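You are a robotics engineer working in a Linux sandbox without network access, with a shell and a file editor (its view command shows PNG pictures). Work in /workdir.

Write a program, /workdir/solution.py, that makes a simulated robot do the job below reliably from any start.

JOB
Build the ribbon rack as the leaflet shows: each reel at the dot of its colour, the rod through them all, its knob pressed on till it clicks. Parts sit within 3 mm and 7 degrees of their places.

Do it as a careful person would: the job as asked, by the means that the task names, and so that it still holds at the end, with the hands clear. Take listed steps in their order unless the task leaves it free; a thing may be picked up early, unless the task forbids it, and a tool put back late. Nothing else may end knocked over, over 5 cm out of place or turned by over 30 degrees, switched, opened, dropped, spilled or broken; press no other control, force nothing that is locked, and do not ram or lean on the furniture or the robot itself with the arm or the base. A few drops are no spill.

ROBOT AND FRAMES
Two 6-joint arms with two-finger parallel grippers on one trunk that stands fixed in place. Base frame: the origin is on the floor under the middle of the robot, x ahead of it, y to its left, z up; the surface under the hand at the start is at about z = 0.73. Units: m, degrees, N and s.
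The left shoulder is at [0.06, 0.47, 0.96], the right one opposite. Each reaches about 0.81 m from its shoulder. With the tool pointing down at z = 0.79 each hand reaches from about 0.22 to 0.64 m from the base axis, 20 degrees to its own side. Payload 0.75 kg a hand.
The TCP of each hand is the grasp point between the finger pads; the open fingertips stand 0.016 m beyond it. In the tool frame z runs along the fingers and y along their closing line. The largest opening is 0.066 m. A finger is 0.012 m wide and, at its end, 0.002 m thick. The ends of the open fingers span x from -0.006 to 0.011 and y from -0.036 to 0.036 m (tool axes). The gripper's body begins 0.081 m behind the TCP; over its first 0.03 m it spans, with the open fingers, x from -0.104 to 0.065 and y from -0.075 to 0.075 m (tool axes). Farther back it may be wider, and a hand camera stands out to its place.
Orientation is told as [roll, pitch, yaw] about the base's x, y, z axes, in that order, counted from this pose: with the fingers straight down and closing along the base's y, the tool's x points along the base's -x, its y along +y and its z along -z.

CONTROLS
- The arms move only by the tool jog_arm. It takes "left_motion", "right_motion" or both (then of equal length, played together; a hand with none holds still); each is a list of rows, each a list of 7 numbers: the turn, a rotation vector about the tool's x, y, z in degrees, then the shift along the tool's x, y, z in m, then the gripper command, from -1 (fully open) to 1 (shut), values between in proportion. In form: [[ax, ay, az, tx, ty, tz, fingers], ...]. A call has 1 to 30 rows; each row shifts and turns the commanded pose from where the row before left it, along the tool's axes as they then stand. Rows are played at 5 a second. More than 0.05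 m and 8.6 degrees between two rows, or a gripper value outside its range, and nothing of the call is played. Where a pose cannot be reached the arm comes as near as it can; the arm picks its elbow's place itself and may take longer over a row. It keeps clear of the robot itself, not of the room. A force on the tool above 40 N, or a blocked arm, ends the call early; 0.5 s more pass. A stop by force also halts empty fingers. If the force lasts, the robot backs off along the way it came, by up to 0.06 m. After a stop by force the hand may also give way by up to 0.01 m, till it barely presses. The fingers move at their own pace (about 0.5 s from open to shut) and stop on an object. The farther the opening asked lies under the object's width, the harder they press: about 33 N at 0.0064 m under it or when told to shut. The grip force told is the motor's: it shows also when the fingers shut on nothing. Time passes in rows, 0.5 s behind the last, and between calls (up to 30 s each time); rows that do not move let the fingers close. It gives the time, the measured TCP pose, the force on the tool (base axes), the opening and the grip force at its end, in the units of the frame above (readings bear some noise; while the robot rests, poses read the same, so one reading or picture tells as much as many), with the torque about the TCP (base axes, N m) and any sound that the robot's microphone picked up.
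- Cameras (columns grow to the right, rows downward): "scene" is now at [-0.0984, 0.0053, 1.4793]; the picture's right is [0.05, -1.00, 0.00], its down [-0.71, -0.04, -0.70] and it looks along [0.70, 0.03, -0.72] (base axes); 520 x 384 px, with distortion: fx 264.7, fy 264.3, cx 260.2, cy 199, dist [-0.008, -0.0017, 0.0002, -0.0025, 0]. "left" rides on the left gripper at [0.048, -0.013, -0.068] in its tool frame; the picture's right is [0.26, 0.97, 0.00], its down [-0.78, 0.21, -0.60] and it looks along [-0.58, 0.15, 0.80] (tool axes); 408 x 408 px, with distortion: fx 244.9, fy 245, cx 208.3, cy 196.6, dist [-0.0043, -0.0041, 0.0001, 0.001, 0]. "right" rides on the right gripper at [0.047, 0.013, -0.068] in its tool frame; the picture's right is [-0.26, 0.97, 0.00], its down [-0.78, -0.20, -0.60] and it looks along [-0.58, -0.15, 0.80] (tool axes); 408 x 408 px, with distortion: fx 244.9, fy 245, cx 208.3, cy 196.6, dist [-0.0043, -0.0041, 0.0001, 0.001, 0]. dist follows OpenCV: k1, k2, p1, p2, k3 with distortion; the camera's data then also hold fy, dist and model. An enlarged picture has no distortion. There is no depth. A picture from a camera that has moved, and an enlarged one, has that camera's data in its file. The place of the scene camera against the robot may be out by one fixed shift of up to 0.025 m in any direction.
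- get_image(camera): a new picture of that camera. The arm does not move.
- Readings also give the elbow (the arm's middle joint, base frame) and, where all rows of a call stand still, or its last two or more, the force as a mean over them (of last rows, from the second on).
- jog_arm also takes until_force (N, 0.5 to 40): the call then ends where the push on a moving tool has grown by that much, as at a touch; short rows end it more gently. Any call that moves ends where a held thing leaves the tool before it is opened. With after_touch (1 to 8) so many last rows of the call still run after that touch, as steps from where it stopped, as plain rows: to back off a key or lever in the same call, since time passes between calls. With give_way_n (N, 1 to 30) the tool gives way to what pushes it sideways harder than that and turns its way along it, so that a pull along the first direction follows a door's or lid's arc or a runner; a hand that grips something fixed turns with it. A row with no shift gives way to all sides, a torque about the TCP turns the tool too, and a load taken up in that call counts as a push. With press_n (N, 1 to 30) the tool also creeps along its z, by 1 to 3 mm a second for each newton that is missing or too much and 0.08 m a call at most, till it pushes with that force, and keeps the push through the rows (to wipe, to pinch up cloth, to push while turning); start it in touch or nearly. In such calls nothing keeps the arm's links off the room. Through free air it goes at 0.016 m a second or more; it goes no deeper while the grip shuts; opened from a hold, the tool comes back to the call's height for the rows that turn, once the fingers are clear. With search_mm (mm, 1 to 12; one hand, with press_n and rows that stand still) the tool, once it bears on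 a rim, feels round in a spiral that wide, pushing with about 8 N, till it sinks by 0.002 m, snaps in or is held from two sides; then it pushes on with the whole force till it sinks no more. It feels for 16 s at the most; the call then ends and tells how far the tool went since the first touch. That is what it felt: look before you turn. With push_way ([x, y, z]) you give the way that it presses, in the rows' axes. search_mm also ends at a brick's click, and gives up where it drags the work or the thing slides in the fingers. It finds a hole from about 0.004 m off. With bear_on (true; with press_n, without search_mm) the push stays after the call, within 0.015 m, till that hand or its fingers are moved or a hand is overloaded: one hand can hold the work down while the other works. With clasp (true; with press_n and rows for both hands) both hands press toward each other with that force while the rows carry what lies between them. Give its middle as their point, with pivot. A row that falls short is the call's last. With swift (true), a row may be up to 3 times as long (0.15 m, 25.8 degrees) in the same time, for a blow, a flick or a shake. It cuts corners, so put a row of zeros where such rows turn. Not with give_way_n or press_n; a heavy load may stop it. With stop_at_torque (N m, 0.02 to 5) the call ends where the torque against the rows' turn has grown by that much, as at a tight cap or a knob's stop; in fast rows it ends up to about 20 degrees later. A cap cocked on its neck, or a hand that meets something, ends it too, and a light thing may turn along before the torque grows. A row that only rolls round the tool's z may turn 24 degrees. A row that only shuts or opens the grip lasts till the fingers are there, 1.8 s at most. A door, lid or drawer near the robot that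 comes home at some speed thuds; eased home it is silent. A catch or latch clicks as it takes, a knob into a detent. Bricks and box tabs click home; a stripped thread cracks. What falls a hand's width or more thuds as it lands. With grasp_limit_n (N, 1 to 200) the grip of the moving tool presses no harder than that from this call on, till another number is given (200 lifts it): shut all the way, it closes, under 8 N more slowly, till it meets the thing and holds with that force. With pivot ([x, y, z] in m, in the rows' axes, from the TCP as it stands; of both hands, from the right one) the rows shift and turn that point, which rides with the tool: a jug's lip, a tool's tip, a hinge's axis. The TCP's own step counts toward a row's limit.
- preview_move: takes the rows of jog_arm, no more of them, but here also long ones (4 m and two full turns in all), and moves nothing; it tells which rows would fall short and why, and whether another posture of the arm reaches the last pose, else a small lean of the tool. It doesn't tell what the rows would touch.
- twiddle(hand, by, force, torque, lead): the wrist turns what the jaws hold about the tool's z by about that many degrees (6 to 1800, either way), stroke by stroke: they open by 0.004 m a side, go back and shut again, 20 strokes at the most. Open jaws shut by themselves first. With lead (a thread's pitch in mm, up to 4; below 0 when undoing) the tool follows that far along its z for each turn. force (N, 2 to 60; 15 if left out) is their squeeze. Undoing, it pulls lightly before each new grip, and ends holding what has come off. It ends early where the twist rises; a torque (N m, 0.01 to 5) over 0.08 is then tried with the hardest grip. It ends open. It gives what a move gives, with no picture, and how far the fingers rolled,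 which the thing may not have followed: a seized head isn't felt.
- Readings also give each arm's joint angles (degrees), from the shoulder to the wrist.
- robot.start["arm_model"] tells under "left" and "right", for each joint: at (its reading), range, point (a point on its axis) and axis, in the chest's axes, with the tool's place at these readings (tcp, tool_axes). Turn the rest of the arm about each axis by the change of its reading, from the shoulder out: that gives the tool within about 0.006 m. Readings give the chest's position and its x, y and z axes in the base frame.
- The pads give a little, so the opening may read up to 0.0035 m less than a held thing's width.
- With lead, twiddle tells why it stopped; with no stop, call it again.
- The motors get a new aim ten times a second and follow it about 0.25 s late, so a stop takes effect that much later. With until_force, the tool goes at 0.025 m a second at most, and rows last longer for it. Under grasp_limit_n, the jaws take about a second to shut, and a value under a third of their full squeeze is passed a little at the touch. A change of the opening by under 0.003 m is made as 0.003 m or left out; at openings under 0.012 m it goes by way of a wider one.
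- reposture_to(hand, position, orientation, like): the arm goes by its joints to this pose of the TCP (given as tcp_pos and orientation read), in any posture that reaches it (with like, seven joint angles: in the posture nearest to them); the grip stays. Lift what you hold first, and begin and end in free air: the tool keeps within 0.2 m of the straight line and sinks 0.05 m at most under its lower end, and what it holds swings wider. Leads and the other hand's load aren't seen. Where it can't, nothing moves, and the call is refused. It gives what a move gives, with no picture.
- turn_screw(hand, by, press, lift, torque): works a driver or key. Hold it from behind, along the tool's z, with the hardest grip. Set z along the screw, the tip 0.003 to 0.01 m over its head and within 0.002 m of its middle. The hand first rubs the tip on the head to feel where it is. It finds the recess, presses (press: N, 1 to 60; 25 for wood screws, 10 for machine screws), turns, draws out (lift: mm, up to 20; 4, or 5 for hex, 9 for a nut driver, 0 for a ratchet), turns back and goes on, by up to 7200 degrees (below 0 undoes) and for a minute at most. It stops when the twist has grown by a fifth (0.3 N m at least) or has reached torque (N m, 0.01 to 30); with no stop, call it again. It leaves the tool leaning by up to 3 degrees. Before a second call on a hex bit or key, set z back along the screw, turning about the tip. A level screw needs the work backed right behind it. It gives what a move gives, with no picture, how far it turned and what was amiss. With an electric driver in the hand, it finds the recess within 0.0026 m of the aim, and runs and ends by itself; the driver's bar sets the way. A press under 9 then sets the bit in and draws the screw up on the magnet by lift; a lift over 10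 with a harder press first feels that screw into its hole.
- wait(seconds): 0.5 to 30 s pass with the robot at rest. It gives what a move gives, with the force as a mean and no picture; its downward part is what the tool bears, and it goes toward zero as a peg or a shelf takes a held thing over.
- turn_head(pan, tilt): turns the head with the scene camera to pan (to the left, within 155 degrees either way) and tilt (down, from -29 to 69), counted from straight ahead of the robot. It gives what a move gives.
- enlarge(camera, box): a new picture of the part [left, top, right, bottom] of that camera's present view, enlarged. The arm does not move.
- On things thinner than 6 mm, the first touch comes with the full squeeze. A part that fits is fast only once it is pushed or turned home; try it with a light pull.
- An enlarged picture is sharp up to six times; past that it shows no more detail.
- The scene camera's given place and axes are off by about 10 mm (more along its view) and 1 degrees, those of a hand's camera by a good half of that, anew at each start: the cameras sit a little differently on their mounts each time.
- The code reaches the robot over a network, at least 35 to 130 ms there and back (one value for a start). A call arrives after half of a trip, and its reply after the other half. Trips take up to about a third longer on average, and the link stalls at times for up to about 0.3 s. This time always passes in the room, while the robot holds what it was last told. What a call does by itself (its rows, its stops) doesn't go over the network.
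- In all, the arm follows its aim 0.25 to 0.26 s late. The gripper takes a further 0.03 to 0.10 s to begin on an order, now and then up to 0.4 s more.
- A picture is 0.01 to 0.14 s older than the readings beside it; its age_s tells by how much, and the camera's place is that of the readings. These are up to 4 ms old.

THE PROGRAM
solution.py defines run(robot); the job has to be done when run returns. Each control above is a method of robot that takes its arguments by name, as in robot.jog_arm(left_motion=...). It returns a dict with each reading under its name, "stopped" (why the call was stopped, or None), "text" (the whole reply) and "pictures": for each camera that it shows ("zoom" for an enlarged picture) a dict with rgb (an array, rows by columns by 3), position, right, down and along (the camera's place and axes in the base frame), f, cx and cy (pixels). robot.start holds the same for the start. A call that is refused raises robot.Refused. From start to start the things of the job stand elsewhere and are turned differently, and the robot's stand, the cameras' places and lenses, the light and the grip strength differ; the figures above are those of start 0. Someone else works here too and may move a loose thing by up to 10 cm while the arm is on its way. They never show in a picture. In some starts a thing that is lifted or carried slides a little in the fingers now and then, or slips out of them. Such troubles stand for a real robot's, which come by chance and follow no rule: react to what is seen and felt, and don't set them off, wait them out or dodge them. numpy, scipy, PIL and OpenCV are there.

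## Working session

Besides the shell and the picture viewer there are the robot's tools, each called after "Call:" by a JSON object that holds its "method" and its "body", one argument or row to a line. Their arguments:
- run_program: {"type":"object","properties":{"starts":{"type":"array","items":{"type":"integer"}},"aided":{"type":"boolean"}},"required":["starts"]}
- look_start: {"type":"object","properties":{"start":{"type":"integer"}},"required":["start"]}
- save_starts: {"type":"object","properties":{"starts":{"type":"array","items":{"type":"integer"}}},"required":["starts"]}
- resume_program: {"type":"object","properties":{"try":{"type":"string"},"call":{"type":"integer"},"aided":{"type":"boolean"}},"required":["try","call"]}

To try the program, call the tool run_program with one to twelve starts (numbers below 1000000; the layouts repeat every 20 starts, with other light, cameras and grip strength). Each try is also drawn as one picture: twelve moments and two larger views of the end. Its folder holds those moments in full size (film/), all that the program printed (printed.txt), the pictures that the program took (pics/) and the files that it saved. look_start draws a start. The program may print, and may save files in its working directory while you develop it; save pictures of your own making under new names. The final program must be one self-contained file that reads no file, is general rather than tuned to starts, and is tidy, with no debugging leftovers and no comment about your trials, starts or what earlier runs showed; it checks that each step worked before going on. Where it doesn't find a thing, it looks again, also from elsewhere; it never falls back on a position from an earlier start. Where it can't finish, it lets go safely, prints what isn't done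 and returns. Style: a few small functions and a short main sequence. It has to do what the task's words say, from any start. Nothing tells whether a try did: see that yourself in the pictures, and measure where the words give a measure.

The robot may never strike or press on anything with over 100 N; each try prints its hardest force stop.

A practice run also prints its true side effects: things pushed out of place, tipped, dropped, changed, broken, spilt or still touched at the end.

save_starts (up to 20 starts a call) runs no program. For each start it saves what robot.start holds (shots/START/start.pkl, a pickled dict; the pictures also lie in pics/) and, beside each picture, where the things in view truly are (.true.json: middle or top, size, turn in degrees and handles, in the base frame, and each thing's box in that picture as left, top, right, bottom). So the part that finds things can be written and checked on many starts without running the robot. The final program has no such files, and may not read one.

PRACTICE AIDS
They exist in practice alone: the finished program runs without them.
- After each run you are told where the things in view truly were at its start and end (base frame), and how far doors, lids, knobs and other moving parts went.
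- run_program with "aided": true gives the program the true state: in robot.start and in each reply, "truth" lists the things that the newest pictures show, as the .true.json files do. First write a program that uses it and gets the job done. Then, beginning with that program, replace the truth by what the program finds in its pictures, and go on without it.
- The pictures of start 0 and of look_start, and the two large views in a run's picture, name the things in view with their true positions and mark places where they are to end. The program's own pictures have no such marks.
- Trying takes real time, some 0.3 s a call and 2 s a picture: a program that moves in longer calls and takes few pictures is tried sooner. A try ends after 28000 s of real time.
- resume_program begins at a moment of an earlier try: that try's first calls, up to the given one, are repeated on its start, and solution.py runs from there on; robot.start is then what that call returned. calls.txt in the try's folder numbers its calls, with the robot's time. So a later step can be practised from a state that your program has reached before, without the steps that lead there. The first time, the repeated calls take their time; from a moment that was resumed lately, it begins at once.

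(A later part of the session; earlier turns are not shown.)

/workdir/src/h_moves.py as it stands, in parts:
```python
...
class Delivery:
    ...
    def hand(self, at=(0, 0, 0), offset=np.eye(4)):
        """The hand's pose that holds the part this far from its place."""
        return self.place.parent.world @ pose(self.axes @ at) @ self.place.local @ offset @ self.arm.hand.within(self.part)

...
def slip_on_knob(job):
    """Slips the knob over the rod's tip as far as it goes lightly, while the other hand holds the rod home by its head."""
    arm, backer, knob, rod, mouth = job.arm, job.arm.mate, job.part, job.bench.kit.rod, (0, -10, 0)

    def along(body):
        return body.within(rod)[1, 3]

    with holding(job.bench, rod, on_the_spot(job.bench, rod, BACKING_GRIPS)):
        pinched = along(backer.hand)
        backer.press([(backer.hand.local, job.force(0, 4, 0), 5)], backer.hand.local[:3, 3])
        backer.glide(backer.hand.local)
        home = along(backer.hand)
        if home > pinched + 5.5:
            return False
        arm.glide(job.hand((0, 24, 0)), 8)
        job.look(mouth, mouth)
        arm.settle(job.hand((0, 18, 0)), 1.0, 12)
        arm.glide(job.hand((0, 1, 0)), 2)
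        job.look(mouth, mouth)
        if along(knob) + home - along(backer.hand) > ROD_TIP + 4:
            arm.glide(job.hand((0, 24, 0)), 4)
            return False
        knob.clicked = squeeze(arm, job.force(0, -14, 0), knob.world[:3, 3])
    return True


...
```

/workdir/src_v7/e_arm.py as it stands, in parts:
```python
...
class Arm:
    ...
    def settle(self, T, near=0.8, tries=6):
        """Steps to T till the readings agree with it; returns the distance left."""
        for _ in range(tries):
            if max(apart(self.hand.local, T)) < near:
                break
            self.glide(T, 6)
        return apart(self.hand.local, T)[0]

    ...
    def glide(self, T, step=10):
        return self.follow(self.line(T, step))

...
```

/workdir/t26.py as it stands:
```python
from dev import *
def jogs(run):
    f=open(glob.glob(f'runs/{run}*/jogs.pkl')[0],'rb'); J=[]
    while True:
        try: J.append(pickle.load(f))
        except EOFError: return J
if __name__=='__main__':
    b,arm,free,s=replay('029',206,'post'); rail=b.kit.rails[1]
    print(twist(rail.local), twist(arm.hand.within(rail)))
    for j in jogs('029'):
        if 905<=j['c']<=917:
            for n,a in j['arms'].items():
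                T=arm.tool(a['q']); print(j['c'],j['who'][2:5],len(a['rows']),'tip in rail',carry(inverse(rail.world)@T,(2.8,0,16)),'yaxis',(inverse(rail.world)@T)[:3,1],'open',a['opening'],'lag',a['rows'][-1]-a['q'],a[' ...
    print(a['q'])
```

Call:
{"method": "resume_program", "body": {
  "try": "050_start208",
  "call": 787
}}

```text
start 208: the program ran to its end; ended at 1308 s after 187 calls; force stops 0; side effects: rr rod is still touched; rr knob is still touched; picture: runs/054_start208/film.png
truly, at the start (base frame, m): ribbon rack base middle [0.53, -0.01, 0.759], turned -90.0 degrees; rack end middle [0.405, -0.26, 0.766], turned -90.0 degrees; rack end middle [0.405, -0.35, 0.766], turned -90.0 degrees; rack divider middle [0.57, -0.21, 0.766], turned -90.0 degrees; rack divider middle [0.57, -0.258, 0.766], turned -90.0 degrees; rack divider middle [0.57, -0.306, 0.766], turned -90.0 degrees; rack divider middle [0.57, -0.354, 0.766], turned -90.0 degrees; rack divider middle [0.57, -0.402, 0.766], turned -90.0 degrees; ribbon reel middle [0.434, 0.295, 0.767], turned 0.0 degrees; ribbon reel middle [0.559, 0.22, 0.767], turned 0.0 degrees; ribbon reel middle [0.434, 0.37, 0.767], turned 0.0 degrees; ribbon reel middle [0.559, 0.37, 0.767], turned 0.0 degrees; ribbon reel middle [0.434, 0.22, 0.767], turned 0.0 degrees; ribbon reel middle [0.559, 0.295, 0.767], turned 0.0 degrees; reel rod middle [0.424, -0.011, 0.755], turned -180.0 degrees; guide rail middle [0.377, -0.01, 0.75], turned -90.0 degrees
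truly, at the end (base frame, m): ribbon rack base middle [0.529, -0.007, 0.759], turned -90.0 degrees; rack end middle [0.529, 0.095, 0.786], turned -90.0 degrees; rack end middle [0.53, -0.107, 0.786], turned -90.0 degrees; rack divider middle [0.529, 0.061, 0.786], turned -90.0 degrees; rack divider middle [0.53, 0.027, 0.786], turned -90.0 degrees; rack divider middle [0.53, -0.007, 0.786], turned -90.0 degrees; rack divider middle [0.53, -0.041, 0.786], turned -90.0 degrees; rack divider middle [0.53, -0.075, 0.786], turned -90.0 degrees; ribbon reel middle [0.53, 0.078, 0.799], turned 0.0 degrees; ribbon reel middle [0.53, 0.044, 0.799], turned 0.0 degrees; ribbon reel middle [0.53, 0.01, 0.799], turned 0.0 degrees; ribbon reel middle [0.53, -0.026, 0.799], turned 0.0 degrees; ribbon reel middle [0.529, -0.057, 0.799], turned 0.0 degrees; ribbon reel middle [0.529, -0.09, 0.799], turned 0.0 degrees; reel rod middle [0.529, -0.006, 0.799], turned -179.0 degrees; guide rail middle [0.377, -0.01, 0.75], turned -90.0 degrees
A start [ 0.7 17.3 -0.2] end [ 1.1  4.2 -0.2] F [-4.9, 4.9, 2.5] yields [ 0.2 -0.4 -0.0]
B start [-0.5 18.2  0.6] end [ 1.4  4.8 -0.1] F [-5.2, 3.4, 1.6] yields [ 0.1 -0.1 -0.1]
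C start [-0.4 19.2  0.4] end [0.4 4.8 1.9] F [-3.5, 2.4, 0.7] yields [ 0.0 -0.1  0.0]
D start [-1.1 18.1 -0.2] end [-0.6  4.5  2.3] F [-4.1, 2.0, 0.3] yields [ 0.1 -0.2 -0.1]
A start [-0.4 17.8 -0.9] end [1.7 4.1 0.0] F [-5.7, 3.8, 2.6] yields [ 0.1 -0.2 -0.1]
B start [-0.1 17.8  1.3] end [1.7 4.5 0.3] F [-5.3, 3.3, 2.0] yields [ 0.1 -0.0  0.0]
C start [-0.3 18.4  0.1] end [-0.2  4.5  1.3] F [-3.2, 2.5, 1.9] yields [ 0.1 -0.1  0.0]
D start [-0.2 17.6  0.9] end [-0.9  4.6  1.8] F [-2.7, 3.5, 0.9] yields [ 0.1 -0.1  0.0]
A start [-0.8 18.2 -0.5] end [ 1.0  3.9 -0.1] F [-3.3, 2.3, 1.7] yields [-0.1 -0.2  0.0]
B start [ 0.6 17.6  0.9] end [1.0 4.3 0.6] F [-4.2, 2.4, 0.4] yields [ 0.1 -0.1 -0.0]
C start [ 0.4 18.3  0.7] end [0.1 4.3 1.5] F [-4.3, 3.4, -0.4] yields [ 0.1 -0.1 -0.1]
D start [-0.4 18.1  0.8] end [-1.0  4.3  1.4] F [-3.5, 2.4, 0.8] yields [ 0.0 -0.1 -0.1]
A start [-0.3 17.3  0.4] end [ 1.7  4.1 -0.2] F [-6.4, 3.8, 3.1] yields [ 0.1 -0.2 -0.1]
B start [-0.1 17.4  1.2] end [1.2 4.3 0.2] F [-4.1, 4.6, -0.5] yields [ 0.2 -0.3  0.0]
C start [ 0.6 19.6  1.1] end [0.3 4.3 0.9] F [-4.0, 3.5, 1.0] yields [ 0.1 -0.2  0.0]
D start [-0.8 18.3 -0.2] end [-2.0  4.7  1.9] F [-2.9, 1.5, 1.1] yields [-0.0  0.0  0.0]
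A start [-0.0 17.4 -0.0] end [1.8 3.8 0.0] F [-4.5, 3.9, 1.6] yields [ 0.2 -0.2 -0.0]
B start [ 0.1 18.0  1.3] end [1.8 4.1 0.9] F [-4.6, 2.4, 1.6] yields [ 0.0 -0.1  0.0]
C start [ 0.2 18.1  0.6] end [0.3 4.4 0.7] F [-3.2, 2.7, 1.0] yields [-0.0 -0.1  0.0]
D start [-0.9 18.9  0.8] end [-1.3  4.5  3.2] F [-3.3, 2.6, -0.3] yields [ 0.0 -0.0 -0.1]
```

```bash
cd /workdir && python3 - <<'EOF'
import re
p='src/h_moves.py'; s=open(p).read()
s=s.replace("""        arm.settle(job.hand((0, 18, 0)), 1.0, 12)
        arm.glide(job.hand((0, 1, 0)), 2)
""","""        arm.settle(job.hand((0, 19, 0.7)), 1.0, 12)
        arm.glide(job.hand((-2 * arm.side, 1, 1.5)), 2)
""")
open(p,'w').write(s)
EOF
./d.sh; cat ends.py; python3 ends.py 050
```

```text
"""montage of the last head close-up of each run: ends.py NNN"""
import sys,glob,json,re,os,cv2,numpy as np
ims=[]
for d in sorted(glob.glob('/workdir/runs/%s*'%sys.argv[1])):
    fs=sorted(glob.glob(d+'/pics/*.png'),key=lambda f:int(re.findall(r'\d+',os.path.basename(f))[0]))
    z=[f for f in fs if 'zoom' in f][-2]
    im=cv2.imread(z); im=cv2.resize(im,(400,400),interpolation=cv2.INTER_AREA)[60:330]
    cv2.putText(im,d.split('start')[1],(4,18),0,.6,(255,255,255),2); ims.append(im)
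while len(ims)%4: ims.append(ims[0]*0)
cv2.imwrite('/workdir/pics/ends_%s.png'%sys.argv[1],np.vstack([np.hstack(ims[k:k+4]) for k in range(0,len(ims),4)]))
Traceback (most recent call last):
  File "/workdir/ends.py", line 6, in <module>
    z=[f for f in fs if 'zoom' in f][-2]
      ~~~~~~~~~~~~~~~~~~~~~~~~~~~~~~^^^^
IndexError: list index out of range
```

View /workdir/pics/ends_050.png

```text
The path /workdir/pics/ends_050.png does not exist. Please provide a valid path.
```

```bash
cd /workdir && sed -i "s/    z=\[f for f in fs if 'zoom' in f\]\[-2\]/    z=([fs[0]]*2+[f for f in fs if 'zoom' in f])[-2]/" ends.py && python3 ends.py 050
```

```text
(no output)
```

View /workdir/pics/ends_050.png

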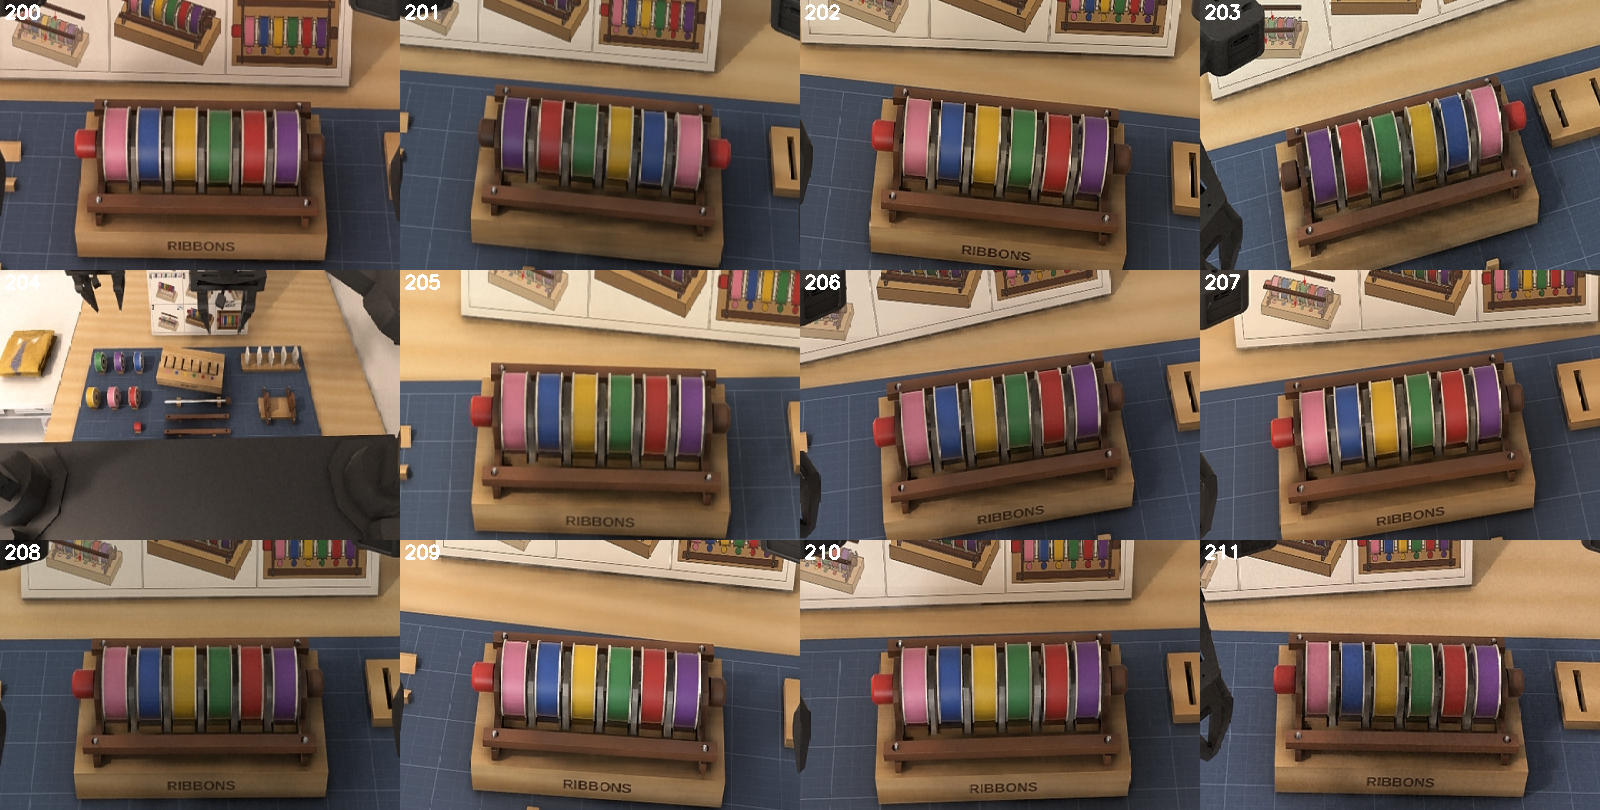

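Call:
{"method": "run_program", "body": {
  "starts": [304,324,323,305,212,213,214,215,216,217,218,219]
}}

```text
start 304: the program ran to its end; ended at 1602 s after 1146 calls; force stops 0; side effects: none; picture: runs/055_start304/film.png
truly, at the start (base frame, m): ribbon rack base middle [0.443, 0.024, 0.759], turned -99.0 degrees; rack end middle [0.31, -0.247, 0.766], turned -90.0 degrees; rack end middle [0.309, -0.337, 0.766], turned -90.0 degrees; rack divider middle [0.475, -0.198, 0.766], turned -90.0 degrees; rack divider middle [0.475, -0.246, 0.766], turned -90.0 degrees; rack divider middle [0.475, -0.294, 0.766], turned -90.0 degrees; rack divider middle [0.474, -0.342, 0.766], turned -90.0 degrees; rack divider middle [0.474, -0.39, 0.766], turned -90.0 degrees; ribbon reel middle [0.342, 0.308, 0.767], turned 0.0 degrees; ribbon reel middle [0.467, 0.232, 0.767], turned 0.0 degrees; ribbon reel middle [0.343, 0.383, 0.767], turned 0.0 degrees; ribbon reel middle [0.468, 0.382, 0.767], turned 0.0 degrees; ribbon reel middle [0.342, 0.233, 0.767], turned 0.0 degrees; ribbon reel middle [0.467, 0.307, 0.767], turned 0.0 degrees; reel rod middle [0.33, 0.002, 0.755], turned 180.0 degrees; guide rail middle [0.283, 0.003, 0.75], turned -90.0 degrees
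truly, at the end (base frame, m): ribbon rack base middle [0.434, 0.016, 0.759], turned -93.0 degrees; rack end middle [0.439, 0.118, 0.786], turned 87.0 degrees; rack end middle [0.429, -0.086, 0.786], turned 87.0 degrees; rack divider middle [0.437, 0.084, 0.786], turned -93.0 degrees; rack divider middle [0.436, 0.05, 0.786], turned -93.0 degrees; rack divider middle [0.434, 0.016, 0.786], turned -93.0 degrees; rack divider middle [0.432, -0.018, 0.786], turned -93.0 degrees; rack divider middle [0.431, -0.052, 0.786], turned -93.0 degrees; ribbon reel middle [0.439, 0.101, 0.799], turned 176.0 degrees; ribbon reel middle [0.436, 0.068, 0.799], turned 1.0 degrees; ribbon reel middle [0.434, 0.033, 0.799], turned 177.0 degrees; ribbon reel middle [0.432, -0.001, 0.799], turned -3.0 degrees; ribbon reel middle [0.432, -0.036, 0.799], turned 177.0 degrees; ribbon reel middle [0.43, -0.069, 0.799], turned -3.0 degrees; reel rod middle [0.434, 0.014, 0.798], turned 177.0 degrees; guide rail middle [0.485, 0.013, 0.787], turned -93.0 degrees

start 324: the program ran to its end; ended at 1208 s after 837 calls; force stops 0; side effects: none; picture: runs/055_start324/film.png
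truly, at the start (base frame, m): ribbon rack base middle [0.443, 0.025, 0.759], turned -99.0 degrees; rack end middle [0.31, -0.247, 0.766], turned -90.0 degrees; rack end middle [0.31, -0.337, 0.766], turned -90.0 degrees; rack divider middle [0.475, -0.198, 0.766], turned -90.0 degrees; rack divider middle [0.475, -0.246, 0.766], turned -90.0 degrees; rack divider middle [0.475, -0.294, 0.766], turned -90.0 degrees; rack divider middle [0.475, -0.342, 0.766], turned -90.0 degrees; rack divider middle [0.474, -0.39, 0.766], turned -90.0 degrees; ribbon reel middle [0.342, 0.308, 0.767], turned 0.0 degrees; ribbon reel middle [0.467, 0.233, 0.767], turned 0.0 degrees; ribbon reel middle [0.343, 0.383, 0.767], turned 0.0 degrees; ribbon reel middle [0.467, 0.383, 0.767], turned 0.0 degrees; ribbon reel middle [0.342, 0.233, 0.767], turned 0.0 degrees; ribbon reel middle [0.467, 0.308, 0.767], turned 0.0 degrees; reel rod middle [0.33, 0.002, 0.755], turned 180.0 degrees; guide rail middle [0.283, 0.003, 0.75], turned -90.0 degrees
truly, at the end (base frame, m): ribbon rack base middle [0.433, 0.013, 0.759], turned -92.0 degrees; rack end middle [0.437, 0.115, 0.786], turned 88.0 degrees; rack end middle [0.429, -0.089, 0.786], turned 88.0 degrees; rack divider middle [0.435, 0.081, 0.786], turned -92.0 degrees; rack divider middle [0.434, 0.048, 0.786], turned -92.0 degrees; rack divider middle [0.433, 0.014, 0.786], turned -92.0 degrees; rack divider middle [0.432, -0.02, 0.786], turned -92.0 degrees; rack divider middle [0.43, -0.054, 0.786], turned -92.0 degrees; ribbon reel middle [0.435, 0.096, 0.799], turned 178.0 degrees; ribbon reel middle [0.436, 0.066, 0.799], turned -2.0 degrees; ribbon reel middle [0.433, 0.03, 0.799], turned 178.0 degrees; ribbon reel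 middle [0.433, -0.004, 0.799], turned -2.0 degrees; ribbon reel middle [0.432, -0.037, 0.799], turned 178.0 degrees; ribbon reel middle [0.431, -0.071, 0.799], turned -2.0 degrees; reel rod middle [0.432, 0.011, 0.798], turned 178.0 degrees; guide rail middle [0.484, 0.011, 0.787], turned -92.0 degrees

start 323: the program ran to its end; ended at 1296 s after 1024 calls; force stops 0; side effects: none; picture: runs/055_start323/film.png
truly, at the start (base frame, m): ribbon rack base middle [0.547, -0.148, 0.759], turned 88.0 degrees; rack end middle [0.392, -0.369, 0.766], turned -90.0 degrees; rack end middle [0.392, -0.459, 0.766], turned -90.0 degrees; rack divider middle [0.557, -0.319, 0.766], turned -90.0 degrees; rack divider middle [0.557, -0.367, 0.766], turned -90.0 degrees; rack divider middle [0.557, -0.415, 0.766], turned -90.0 degrees; rack divider middle [0.557, -0.463, 0.766], turned -90.0 degrees; rack divider middle [0.557, -0.511, 0.766], turned -90.0 degrees; ribbon reel middle [0.422, 0.186, 0.767], turned 0.0 degrees; ribbon reel middle [0.547, 0.111, 0.767], turned 0.0 degrees; ribbon reel middle [0.422, 0.261, 0.767], turned 0.0 degrees; ribbon reel middle [0.547, 0.261, 0.767], turned 0.0 degrees; ribbon reel middle [0.422, 0.111, 0.767], turned 0.0 degrees; ribbon reel middle [0.547, 0.186, 0.767], turned 0.0 degrees; reel rod middle [0.411, -0.12, 0.755], turned 180.0 degrees; guide rail middle [0.364, -0.119, 0.75], turned -90.0 degrees
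truly, at the end (base frame, m): ribbon rack base middle [0.518, -0.135, 0.759], turned 89.0 degrees; rack end middle [0.52, -0.033, 0.786], turned -91.0 degrees; rack end middle [0.517, -0.237, 0.786], turned -91.0 degrees; rack divider middle [0.519, -0.067, 0.786], turned -91.0 degrees; rack divider middle [0.518, -0.101, 0.786], turned -91.0 degrees; rack divider middle [0.518, -0.135, 0.786], turned -91.0 degrees; rack divider middle [0.517, -0.169, 0.786], turned -91.0 degrees; rack divider middle [0.517, -0.203, 0.786], turned -91.0 degrees; ribbon reel middle [0.517, -0.22, 0.799], turned -1.0 degrees; ribbon reel middle [0.517, -0.185, 0.799], turned -2.0 degrees; ribbon reel middle [0.518, -0.151, 0.799], turned -1.0 degrees; ribbon reel middle [0.517, -0.118, 0.799], turned -1.0 degrees; ribbon reel middle [0.518, -0.084, 0.799], turned 179.0 degrees; ribbon reel middle [0.52, -0.052, 0.799], turned -1.0 degrees; reel rod middle [0.518, -0.133, 0.798], turned 179.0 degrees; guide rail middle [0.569, -0.136, 0.787], turned -91.0 degrees

start 305: the program ran to its end; ended at 1160 s after 889 calls; force stops 0; side effects: none; picture: runs/055_start305/film.png
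truly, at the start (base frame, m): ribbon rack base middle [0.524, 0.048, 0.759], turned -94.0 degrees; rack end middle [0.361, -0.268, 0.766], turned -88.0 degrees; rack end middle [0.364, -0.358, 0.766], turned -88.0 degrees; rack divider middle [0.524, -0.212, 0.766], turned -88.0 degrees; rack divider middle [0.525, -0.26, 0.766], turned -88.0 degrees; rack divider middle [0.527, -0.308, 0.766], turned -88.0 degrees; rack divider middle [0.529, -0.356, 0.766], turned -88.0 degrees; rack divider middle [0.531, -0.404, 0.766], turned -88.0 degrees; ribbon reel middle [0.37, 0.287, 0.767], turned 2.0 degrees; ribbon reel middle [0.497, 0.217, 0.767], turned 2.0 degrees; ribbon reel middle [0.367, 0.362, 0.767], turned 2.0 degrees; ribbon reel middle [0.492, 0.367, 0.767], turned 2.0 degrees; ribbon reel middle [0.372, 0.212, 0.767], turned 2.0 degrees; ribbon reel middle [0.495, 0.292, 0.767], turned 2.0 degrees; reel rod middle [0.371, -0.019, 0.755], turned -178.0 degrees; guide rail middle [0.324, -0.02, 0.75], turned -88.0 degrees
truly, at the end (base frame, m): ribbon rack base middle [0.485, 0.004, 0.759], turned -89.0 degrees; rack end middle [0.484, 0.106, 0.786], turned -90.0 degrees; rack end middle [0.486, -0.098, 0.786], turned -89.0 degrees; rack divider middle [0.484, 0.072, 0.786], turned -89.0 degrees; rack divider middle [0.485, 0.038, 0.786], turned -89.0 degrees; rack divider middle [0.485, 0.004, 0.786], turned -89.0 degrees; rack divider middle [0.486, -0.03, 0.786], turned -89.0 degrees; rack divider middle [0.486, -0.063, 0.786], turned -89.0 degrees; ribbon reel middle [0.485, 0.089, 0.799], turned -179.0 degrees; ribbon reel middle [0.485, 0.054, 0.799], turned 1.0 degrees; ribbon reel middle [0.486, 0.021, 0.799], turned -179.0 degrees; ribbon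 reel middle [0.486, -0.014, 0.799], turned 1.0 degrees; ribbon reel middle [0.487, -0.048, 0.799], turned 1.0 degrees; ribbon reel middle [0.487, -0.081, 0.799], turned 1.0 degrees; reel rod middle [0.485, 0.003, 0.798], turned -179.0 degrees; guide rail middle [0.536, 0.004, 0.787], turned -89.0 degrees

start 212: the program ran to its end; ended at 1240 s after 922 calls; force stops 0; side effects: none; picture: runs/055_start212/film.png
truly, at the start (base frame, m): ribbon rack base middle [0.504, 0.027, 0.759], turned -102.0 degrees; rack end middle [0.34, -0.226, 0.766], turned -91.0 degrees; rack end middle [0.338, -0.316, 0.766], turned -91.0 degrees; rack divider middle [0.505, -0.178, 0.766], turned -91.0 degrees; rack divider middle [0.505, -0.226, 0.766], turned -91.0 degrees; rack divider middle [0.504, -0.274, 0.766], turned -91.0 degrees; rack divider middle [0.503, -0.322, 0.766], turned -91.0 degrees; rack divider middle [0.502, -0.37, 0.766], turned -91.0 degrees; ribbon reel middle [0.377, 0.329, 0.767], turned -1.0 degrees; ribbon reel middle [0.501, 0.252, 0.767], turned -1.0 degrees; ribbon reel middle [0.379, 0.404, 0.767], turned -1.0 degrees; ribbon reel middle [0.504, 0.402, 0.767], turned -1.0 degrees; ribbon reel middle [0.376, 0.254, 0.767], turned -1.0 degrees; ribbon reel middle [0.502, 0.327, 0.767], turned -1.0 degrees; reel rod middle [0.362, 0.023, 0.755], turned 179.0 degrees; guide rail middle [0.315, 0.025, 0.75], turned -91.0 degrees
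truly, at the end (base frame, m): ribbon rack base middle [0.468, 0.027, 0.759], turned -92.0 degrees; rack end middle [0.471, 0.129, 0.786], turned -91.0 degrees; rack end middle [0.465, -0.075, 0.786], turned 89.0 degrees; rack divider middle [0.47, 0.095, 0.786], turned -91.0 degrees; rack divider middle [0.469, 0.061, 0.786], turned -92.0 degrees; rack divider middle [0.468, 0.027, 0.786], turned -92.0 degrees; rack divider middle [0.467, -0.007, 0.786], turned -92.0 degrees; rack divider middle [0.466, -0.041, 0.786], turned -92.0 degrees; ribbon reel middle [0.47, 0.11, 0.799], turned 178.0 degrees; ribbon reel middle [0.469, 0.078, 0.799], turned -1.0 degrees; ribbon reel middle [0.469, 0.043, 0.799], turned 179.0 degrees; ribbon reel middle [0.468, 0.01, 0.799], turned -2.0 degrees; ribbon reel middle [0.467, -0.025, 0.799], turned -2.0 degrees; ribbon reel middle [0.465, -0.058, 0.799], turned -1.0 degrees; reel rod middle [0.468, 0.026, 0.798], turned 179.0 degrees; guide rail middle [0.517, 0.027, 0.787], turned -92.0 degrees

start 213: the program ran to its end; ended at 1099 s after 914 calls; force stops 0; side effects: none; picture: runs/055_start213/film.png
truly, at the start (base frame, m): ribbon rack base middle [0.525, -0.049, 0.759], turned -89.0 degrees; rack end middle [0.404, -0.301, 0.766], turned -89.0 degrees; rack end middle [0.406, -0.391, 0.766], turned -89.0 degrees; rack divider middle [0.568, -0.248, 0.766], turned -89.0 degrees; rack divider middle [0.569, -0.296, 0.766], turned -89.0 degrees; rack divider middle [0.57, -0.344, 0.766], turned -89.0 degrees; rack divider middle [0.571, -0.392, 0.766], turned -89.0 degrees; rack divider middle [0.572, -0.44, 0.766], turned -89.0 degrees; ribbon reel middle [0.424, 0.254, 0.767], turned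 1.0 degrees; ribbon reel middle [0.551, 0.181, 0.767], turned 1.0 degrees; ribbon reel middle [0.423, 0.329, 0.767], turned 1.0 degrees; ribbon reel middle [0.548, 0.331, 0.767], turned 1.0 degrees; ribbon reel middle [0.426, 0.179, 0.767], turned 1.0 degrees; ribbon reel middle [0.549, 0.256, 0.767], turned 1.0 degrees; reel rod middle [0.419, -0.052, 0.755], turned -179.0 degrees; guide rail middle [0.372, -0.052, 0.75], turned -89.0 degrees
truly, at the end (base frame, m): ribbon rack base middle [0.525, -0.049, 0.759], turned -89.0 degrees; rack end middle [0.523, 0.053, 0.786], turned -89.0 degrees; rack end middle [0.527, -0.151, 0.786], turned -89.0 degrees; rack divider middle [0.523, 0.019, 0.786], turned -88.0 degrees; rack divider middle [0.525, -0.016, 0.786], turned -89.0 degrees; rack divider middle [0.526, -0.049, 0.786], turned -89.0 degrees; rack divider middle [0.526, -0.083, 0.786], turned -89.0 degrees; rack divider middle [0.527, -0.117, 0.786], turned -89.0 degrees; ribbon reel middle [0.523, 0.036, 0.799], turned 1.0 degrees; ribbon reel middle [0.525, 0.002, 0.799], turned 1.0 degrees; ribbon reel middle [0.526, -0.033, 0.799], turned 1.0 degrees; ribbon reel middle [0.525, -0.068, 0.799], turned 1.0 degrees; ribbon reel middle [0.527, -0.099, 0.799], turned 1.0 degrees; ribbon reel middle [0.526, -0.134, 0.799], turned 1.0 degrees; reel rod middle [0.525, -0.05, 0.798], turned -178.0 degrees; guide rail middle [0.575, -0.048, 0.787], turned -89.0 degrees

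start 214: the program ran to its end; ended at 1215 s after 958 calls; force stops 0; side effects: none; picture: runs/055_start214/film.png
truly, at the start (base frame, m): ribbon rack base middle [0.505, 0.017, 0.759], turned -93.0 degrees; rack end middle [0.358, -0.307, 0.766], turned -90.0 degrees; rack end middle [0.359, -0.397, 0.766], turned -90.0 degrees; rack divider middle [0.523, -0.257, 0.766], turned -90.0 degrees; rack divider middle [0.523, -0.305, 0.766], turned -90.0 degrees; rack divider middle [0.523, -0.353, 0.766], turned -90.0 degrees; rack divider middle [0.524, -0.401, 0.766], turned -90.0 degrees; rack divider middle [0.524, -0.449, 0.766], turned -90.0 degrees; ribbon reel middle [0.385, 0.248, 0.767], turned 0.0 degrees; ribbon reel middle [0.51, 0.173, 0.767], turned 0.0 degrees; ribbon reel middle [0.384, 0.323, 0.767], turned 0.0 degrees; ribbon reel middle [0.509, 0.323, 0.767], turned 0.0 degrees; ribbon reel middle [0.385, 0.173, 0.767], turned 0.0 degrees; ribbon reel middle [0.51, 0.248, 0.767], turned 0.0 degrees; reel rod middle [0.376, -0.058, 0.755], turned -180.0 degrees; guide rail middle [0.329, -0.058, 0.75], turned -90.0 degrees
truly, at the end (base frame, m): ribbon rack base middle [0.473, -0.042, 0.759], turned -89.0 degrees; rack end middle [0.471, 0.061, 0.786], turned 91.0 degrees; rack end middle [0.474, -0.143, 0.786], turned -89.0 degrees; rack divider middle [0.472, 0.026, 0.786], turned -89.0 degrees; rack divider middle [0.473, -0.007, 0.786], turned -89.0 degrees; rack divider middle [0.473, -0.042, 0.786], turned -89.0 degrees; rack divider middle [0.474, -0.075, 0.786], turned -89.0 degrees; rack divider middle [0.474, -0.109, 0.786], turned -89.0 degrees; ribbon reel middle [0.472, 0.043, 0.799], turned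 -179.0 degrees; ribbon reel middle [0.473, 0.009, 0.799], turned 1.0 degrees; ribbon reel middle [0.473, -0.024, 0.799], turned 1.0 degrees; ribbon reel middle [0.472, -0.06, 0.799], turned 1.0 degrees; ribbon reel middle [0.474, -0.092, 0.799], turned 1.0 degrees; ribbon reel middle [0.473, -0.125, 0.799], turned 1.0 degrees; reel rod middle [0.473, -0.043, 0.798], turned -179.0 degrees; guide rail middle [0.523, -0.04, 0.787], turned -89.0 degrees

start 215: the program ran to its end; ended at 1159 s after 921 calls; force stops 0; side effects: none; picture: runs/055_start215/film.png
truly, at the start (base frame, m): ribbon rack base middle [0.553, -0.004, 0.759], turned -87.0 degrees; rack end middle [0.403, -0.303, 0.766], turned -89.0 degrees; rack end middle [0.404, -0.393, 0.766], turned -89.0 degrees; rack divider middle [0.567, -0.252, 0.766], turned -89.0 degrees; rack divider middle [0.568, -0.3, 0.766], turned -89.0 degrees; rack divider middle [0.569, -0.348, 0.766], turned -89.0 degrees; rack divider middle [0.569, -0.396, 0.766], turned -89.0 degrees; rack divider middle [0.57, -0.444, 0.766], turned -89.0 degrees; ribbon reel middle [0.426, 0.252, 0.767], turned 1.0 degrees; ribbon reel middle [0.552, 0.178, 0.767], turned 1.0 degrees; ribbon reel middle [0.425, 0.327, 0.767], turned 1.0 degrees; ribbon reel middle [0.55, 0.328, 0.767], turned 1.0 degrees; ribbon reel middle [0.427, 0.177, 0.767], turned 1.0 degrees; ribbon reel middle [0.551, 0.253, 0.767], turned 1.0 degrees; reel rod middle [0.419, -0.054, 0.755], turned -179.0 degrees; guide rail middle [0.372, -0.054, 0.75], turned -89.0 degrees
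truly, at the end (base frame, m): ribbon rack base middle [0.541, -0.028, 0.759], turned -87.0 degrees; rack end middle [0.536, 0.074, 0.786], turned -88.0 degrees; rack end middle [0.546, -0.129, 0.786], turned -87.0 degrees; rack divider middle [0.537, 0.04, 0.786], turned -87.0 degrees; rack divider middle [0.539, 0.007, 0.786], turned -87.0 degrees; rack divider middle [0.541, -0.027, 0.786], turned -87.0 degrees; rack divider middle [0.542, -0.062, 0.786], turned -87.0 degrees; rack divider middle [0.544, -0.096, 0.786], turned -87.0 degrees; ribbon reel middle [0.536, 0.057, 0.799], turned 3.0 degrees; ribbon reel middle [0.539, 0.022, 0.799], turned 3.0 degrees; ribbon reel middle [0.541, -0.011, 0.799], turned 3.0 degrees; ribbon reel middle [0.543, -0.046, 0.799], turned 3.0 degrees; ribbon reel middle [0.544, -0.078, 0.799], turned 3.0 degrees; ribbon reel middle [0.545, -0.111, 0.799], turned 3.0 degrees; reel rod middle [0.541, -0.029, 0.798], turned -177.0 degrees; guide rail middle [0.592, -0.025, 0.787], turned -87.0 degrees

start 216: the program ran to its end; ended at 1146 s after 879 calls; force stops 0; side effects: none; picture: runs/055_start216/film.png
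truly, at the start (base frame, m): ribbon rack base middle [0.478, -0.038, 0.759], turned -89.0 degrees; rack end middle [0.358, -0.29, 0.766], turned -89.0 degrees; rack end middle [0.36, -0.38, 0.766], turned -89.0 degrees; rack divider middle [0.522, -0.237, 0.766], turned -89.0 degrees; rack divider middle [0.523, -0.285, 0.766], turned -89.0 degrees; rack divider middle [0.524, -0.333, 0.766], turned -89.0 degrees; rack divider middle [0.525, -0.381, 0.766], turned -89.0 degrees; rack divider middle [0.526, -0.429, 0.766], turned -89.0 degrees; ribbon reel middle [0.376, 0.265, 0.767], turned 1.0 degrees; ribbon reel middle [0.503, 0.193, 0.767], turned 1.0 degrees; ribbon reel middle [0.375, 0.34, 0.767], turned 1.0 degrees; ribbon reel middle [0.5, 0.343, 0.767], turned 1.0 degrees; ribbon reel middle [0.378, 0.19, 0.767], turned 1.0 degrees; ribbon reel middle [0.501, 0.268, 0.767], turned 1.0 degrees; reel rod middle [0.372, -0.041, 0.755], turned -179.0 degrees; guide rail middle [0.325, -0.041, 0.75], turned -89.0 degrees
truly, at the end (base frame, m): ribbon rack base middle [0.478, -0.038, 0.759], turned -89.0 degrees; rack end middle [0.476, 0.064, 0.786], turned 91.0 degrees; rack end middle [0.48, -0.14, 0.786], turned -88.0 degrees; rack divider middle [0.476, 0.03, 0.786], turned -88.0 degrees; rack divider middle [0.477, -0.004, 0.786], turned -89.0 degrees; rack divider middle [0.478, -0.038, 0.786], turned -89.0 degrees; rack divider middle [0.479, -0.072, 0.786], turned -89.0 degrees; rack divider middle [0.48, -0.106, 0.786], turned -89.0 degrees; ribbon reel middle [0.476, 0.047, 0.799], turned -179.0 degrees; ribbon reel middle [0.478, 0.014, 0.799], turned 1.0 degrees; ribbon reel middle [0.477, -0.021, 0.799], turned 1.0 degrees; ribbon reel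 middle [0.479, -0.056, 0.799], turned 2.0 degrees; ribbon reel middle [0.48, -0.089, 0.799], turned 1.0 degrees; ribbon reel middle [0.479, -0.122, 0.799], turned 1.0 degrees; reel rod middle [0.478, -0.039, 0.798], turned -178.0 degrees; guide rail middle [0.528, -0.036, 0.787], turned -89.0 degrees

start 217: the program ran to its end; ended at 1258 s after 984 calls; force stops 0; side effects: none; picture: runs/055_start217/film.png
truly, at the start (base frame, m): ribbon rack base middle [0.487, 0.054, 0.759], turned -89.0 degrees; rack end middle [0.365, -0.198, 0.766], turned -89.0 degrees; rack end middle [0.367, -0.288, 0.766], turned -89.0 degrees; rack divider middle [0.53, -0.146, 0.766], turned -89.0 degrees; rack divider middle [0.53, -0.194, 0.766], turned -89.0 degrees; rack divider middle [0.531, -0.242, 0.766], turned -89.0 degrees; rack divider middle [0.532, -0.29, 0.766], turned -89.0 degrees; rack divider middle [0.532, -0.338, 0.766], turned -89.0 degrees; ribbon reel middle [0.387, 0.357, 0.767], turned 1.0 degrees; ribbon reel middle [0.513, 0.284, 0.767], turned 1.0 degrees; ribbon reel middle [0.386, 0.432, 0.767], turned 1.0 degrees; ribbon reel middle [0.511, 0.434, 0.767], turned 1.0 degrees; ribbon reel middle [0.388, 0.282, 0.767], turned 1.0 degrees; ribbon reel middle [0.512, 0.359, 0.767], turned 1.0 degrees; reel rod middle [0.381, 0.051, 0.755], turned -179.0 degrees; guide rail middle [0.334, 0.052, 0.75], turned -89.0 degrees
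truly, at the end (base frame, m): ribbon rack base middle [0.486, 0.054, 0.759], turned -89.0 degrees; rack end middle [0.485, 0.156, 0.786], turned -90.0 degrees; rack end middle [0.487, -0.048, 0.786], turned 91.0 degrees; rack divider middle [0.485, 0.123, 0.786], turned -89.0 degrees; rack divider middle [0.486, 0.088, 0.786], turned -89.0 degrees; rack divider middle [0.486, 0.054, 0.786], turned -89.0 degrees; rack divider middle [0.486, 0.02, 0.786], turned -90.0 degrees; rack divider middle [0.487, -0.014, 0.786], turned -90.0 degrees; ribbon reel middle [0.485, 0.139, 0.799], turned -179.0 degrees; ribbon reel middle [0.485, 0.106, 0.799], turned 1.0 degrees; ribbon reel middle [0.487, 0.071, 0.799], turned -179.0 degrees; ribbon reel middle [0.487, 0.039, 0.799], turned 1.0 degrees; ribbon reel middle [0.486, 0.003, 0.799], turned 1.0 degrees; ribbon reel middle [0.486, -0.029, 0.799], turned 1.0 degrees; reel rod middle [0.485, 0.052, 0.798], turned -180.0 degrees; guide rail middle [0.536, 0.055, 0.787], turned -89.0 degrees

start 218: the program ran to its end; ended at 1162 s after 899 calls; force stops 0; side effects: none; picture: runs/055_start218/film.png
truly, at the start (base frame, m): ribbon rack base middle [0.482, -0.003, 0.759], turned -90.0 degrees; rack end middle [0.357, -0.253, 0.766], turned -90.0 degrees; rack end middle [0.357, -0.343, 0.766], turned -90.0 degrees; rack divider middle [0.522, -0.203, 0.766], turned -90.0 degrees; rack divider middle [0.522, -0.251, 0.766], turned -90.0 degrees; rack divider middle [0.522, -0.299, 0.766], turned -90.0 degrees; rack divider middle [0.522, -0.347, 0.766], turned -90.0 degrees; rack divider middle [0.522, -0.395, 0.766], turned -90.0 degrees; ribbon reel middle [0.386, 0.302, 0.767],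 turned 0.0 degrees; ribbon reel middle [0.511, 0.227, 0.767], turned 0.0 degrees; ribbon reel middle [0.386, 0.377, 0.767], turned 0.0 degrees; ribbon reel middle [0.511, 0.377, 0.767], turned 0.0 degrees; ribbon reel middle [0.386, 0.227, 0.767], turned 0.0 degrees; ribbon reel middle [0.511, 0.302, 0.767], turned 0.0 degrees; reel rod middle [0.376, -0.004, 0.755], turned 180.0 degrees; guide rail middle [0.329, -0.003, 0.75], turned -90.0 degrees
truly, at the end (base frame, m): ribbon rack base middle [0.482, -0.003, 0.759], turned -90.0 degrees; rack end middle [0.481, 0.099, 0.786], turned 89.0 degrees; rack end middle [0.482, -0.105, 0.786], turned 90.0 degrees; rack divider middle [0.482, 0.065, 0.786], turned -90.0 degrees; rack divider middle [0.482, 0.031, 0.786], turned -90.0 degrees; rack divider middle [0.482, -0.003, 0.786], turned -90.0 degrees; rack divider middle [0.482, -0.037, 0.786], turned -90.0 degrees; rack divider middle [0.482, -0.071, 0.786], turned -90.0 degrees; ribbon reel middle [0.483, 0.081, 0.799], turned 180.0 degrees; ribbon reel middle [0.482, 0.048, 0.799], turned 0.0 degrees; ribbon reel middle [0.483, 0.013, 0.799], turned 0.0 degrees; ribbon reel middle [0.482, -0.021, 0.799], turned 0.0 degrees; ribbon reel middle [0.481, -0.054, 0.799], turned 0.0 degrees; ribbon reel middle [0.483, -0.087, 0.799], turned 0.0 degrees; reel rod middle [0.482, -0.005, 0.798], turned -180.0 degrees; guide rail middle [0.531, -0.003, 0.787], turned -90.0 degrees

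start 219: the program ran to its end; ended at 1397 s after 1034 calls; force stops 0; side effects: none; picture: runs/055_start219/film.png
truly, at the start (base frame, m): ribbon rack base middle [0.549, 0.09, 0.759], turned 102.0 degrees; rack end middle [0.409, -0.195, 0.766], turned -89.0 degrees; rack end middle [0.41, -0.285, 0.766], turned -89.0 degrees; rack divider middle [0.573, -0.143, 0.766], turned -89.0 degrees; rack divider middle [0.574, -0.191, 0.766], turned -89.0 degrees; rack divider middle [0.574, -0.239, 0.766], turned -89.0 degrees; rack divider middle [0.575, -0.287, 0.766], turned -89.0 degrees; rack divider middle [0.575, -0.335, 0.766], turned -89.0 degrees; ribbon reel middle [0.431, 0.36, 0.767], turned 1.0 degrees; ribbon reel middle [0.557, 0.287, 0.767], turned 1.0 degrees; ribbon reel middle [0.43, 0.435, 0.767], turned 1.0 degrees; ribbon reel middle [0.555, 0.437, 0.767], turned 1.0 degrees; ribbon reel middle [0.432, 0.285, 0.767], turned 1.0 degrees; ribbon reel middle [0.556, 0.362, 0.767], turned 1.0 degrees; reel rod middle [0.424, 0.054, 0.755], turned -179.0 degrees; guide rail middle [0.377, 0.054, 0.75], turned -89.0 degrees
truly, at the end (base frame, m): ribbon rack base middle [0.531, 0.075, 0.759], turned 95.0 degrees; rack end middle [0.522, 0.177, 0.786], turned -85.0 degrees; rack end middle [0.539, -0.026, 0.786], turned 95.0 degrees; rack divider middle [0.525, 0.143, 0.786], turned -85.0 degrees; rack divider middle [0.528, 0.109, 0.786], turned -85.0 degrees; rack divider middle [0.531, 0.076, 0.786], turned -85.0 degrees; rack divider middle [0.534, 0.042, 0.786], turned -85.0 degrees; rack divider middle [0.536, 0.008, 0.786], turned -85.0 degrees; ribbon reel middle [0.537, -0.01, 0.799], turned 5.0 degrees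; ribbon reel middle [0.536, 0.023, 0.799], turned 5.0 degrees; ribbon reel middle [0.533, 0.057, 0.799], turned -175.0 degrees; ribbon reel middle [0.53, 0.094, 0.799], turned 5.0 degrees; ribbon reel middle [0.526, 0.126, 0.799], turned 5.0 degrees; ribbon reel middle [0.523, 0.158, 0.799], turned 5.0 degrees; reel rod middle [0.53, 0.077, 0.798], turned -175.0 degrees; guide rail middle [0.58, 0.08, 0.787], turned -86.0 degrees
```

```bash
cd /workdir; cat runs/055*/printed.txt | head; grep -H '^!!' runs/055*/log.txt | cut -c10-140; python3 t64.py 055; python3 ends.py 055
```

```text
start215/log.txt:!! grasp c41 96s Missing base
start215/log.txt:!! draw_base c41 96s Missing base
start304/log.txt:!! grasp c825 1741s Missing rail
start304/log.txt:!! grasp c874 1828s Missing rail
start304/log.txt:!! grasp c926 1902s Missing rail
start304/log.txt:!! grasp c975 1968s Missing rail
start304/log.txt:!! grasp c1027 2033s Missing rail
start304/log.txt:!! grasp c1079 2103s Missing rail
055_start212 
   push 2.4 backer yaw -0.0 at [ 0 57.] yields [ 0.3 -0.6 -0.1] F[-2.7, 3.2, 2.7] start [-0.5 19.4  0.3] end [ 0.3  4.4 -0.1]
055_start213 
   push 2.5 backer yaw 0.1 at [ 1.6 55.8] yields [ 0.1 -0.6 -0 ] F[-3.1, 4.3, 2.5] start [ 0.2 19.1  1 ] end [ 0.3  5  -0.2]
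055_start214 
   push 2.6 backer yaw 0.3 at [ 0.6 56.7] yields [-0  -0.1 -0.1] F[-3.2, 3.8, 1.2] start [ 0.3 19.8  0.8] end [1.3 4.8 1.7]
055_start215 
   push 5.0 backer yaw 0.4 at [-0.3 56.5] yields [ 0.2 -0.2 -0.1] F[-4.3, 2.6, 0.8] start [ 0.4 18.2  0.3] end [-1.1  4.7  0.9]
055_start216 
   push 2.2 backer yaw -0.5 at [ 0.7 56.3] yields [-0  0 -0.] F[-2.6, 2.8, 1.4] start [-0.4 19.1  0.9] end [0.5 5.2 0.3]
055_start217 
   push 1.7 backer yaw 0.3 at [-0.8 56.2] yields [ 0.1 -0.6  0.1] F[-2.3, 2.1, 0.7] start [-0.7 19   0.8] end [-0.3  4.6  1.3]
055_start218 
   push 2.9 backer yaw 0.7 at [-0.3 56.4] yields [ 1.9 -2.2 -0 ] F[-7.4, 8.7, 5.5] start [-0.2 18.4 -0 ] end [ 1.8 10.6 -0.5]
   push 4.4 backer yaw 0.1 at [ 0.6 56.3] yields [ 0.1 -0.2 -0.1] F[-2.2, 2.2, 1.0] start [-0.8 18   1.1] end [0.3 4.6 0.9]
055_start219 
   push 2.6 backer yaw 0.1 at [-1.7 57.6] yields [-0  -0.2 -0 ] F[-2.1, -2.7, 0.5] start [-0.1 18.7  1 ] end [-1.1  4.5  2.2]
055_start304 
   push 1.7 backer yaw 0.4 at [-0.4 57.5] yields [ 0.5 -0.4  0.1] F[-2.3, 4.1, 0.6] start [-0.4 19.3 -0.3] end [-0.4  4.4  0 ]
055_start305 
   push 2.2 backer yaw 0.1 at [-1.1 57.4] yields [ 0.1  0.1 -0.2] F[-1.8, 2.3, 0.4] start [ 0.1 19.1 -0.1] end [-0.4  4.5 -0.2]
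055_start323 
   push 3.4 backer yaw -0.0 at [-0.7 57.2] yields [-0.5 -0.3 -0.3] F[0.7, -2.3, -1.7] start [-0.4 18.5  1.5] end [-1.1  4.4  1.1]
055_start324 
   push 2.8 backer yaw 0.5 at [-0.7 57.2] yields [ 0.3 -0.1 -0.1] F[-2.0, 2.3, 0.3] start [-0.1 19.8 -0.1] end [-0.7  5  -0.1]
```

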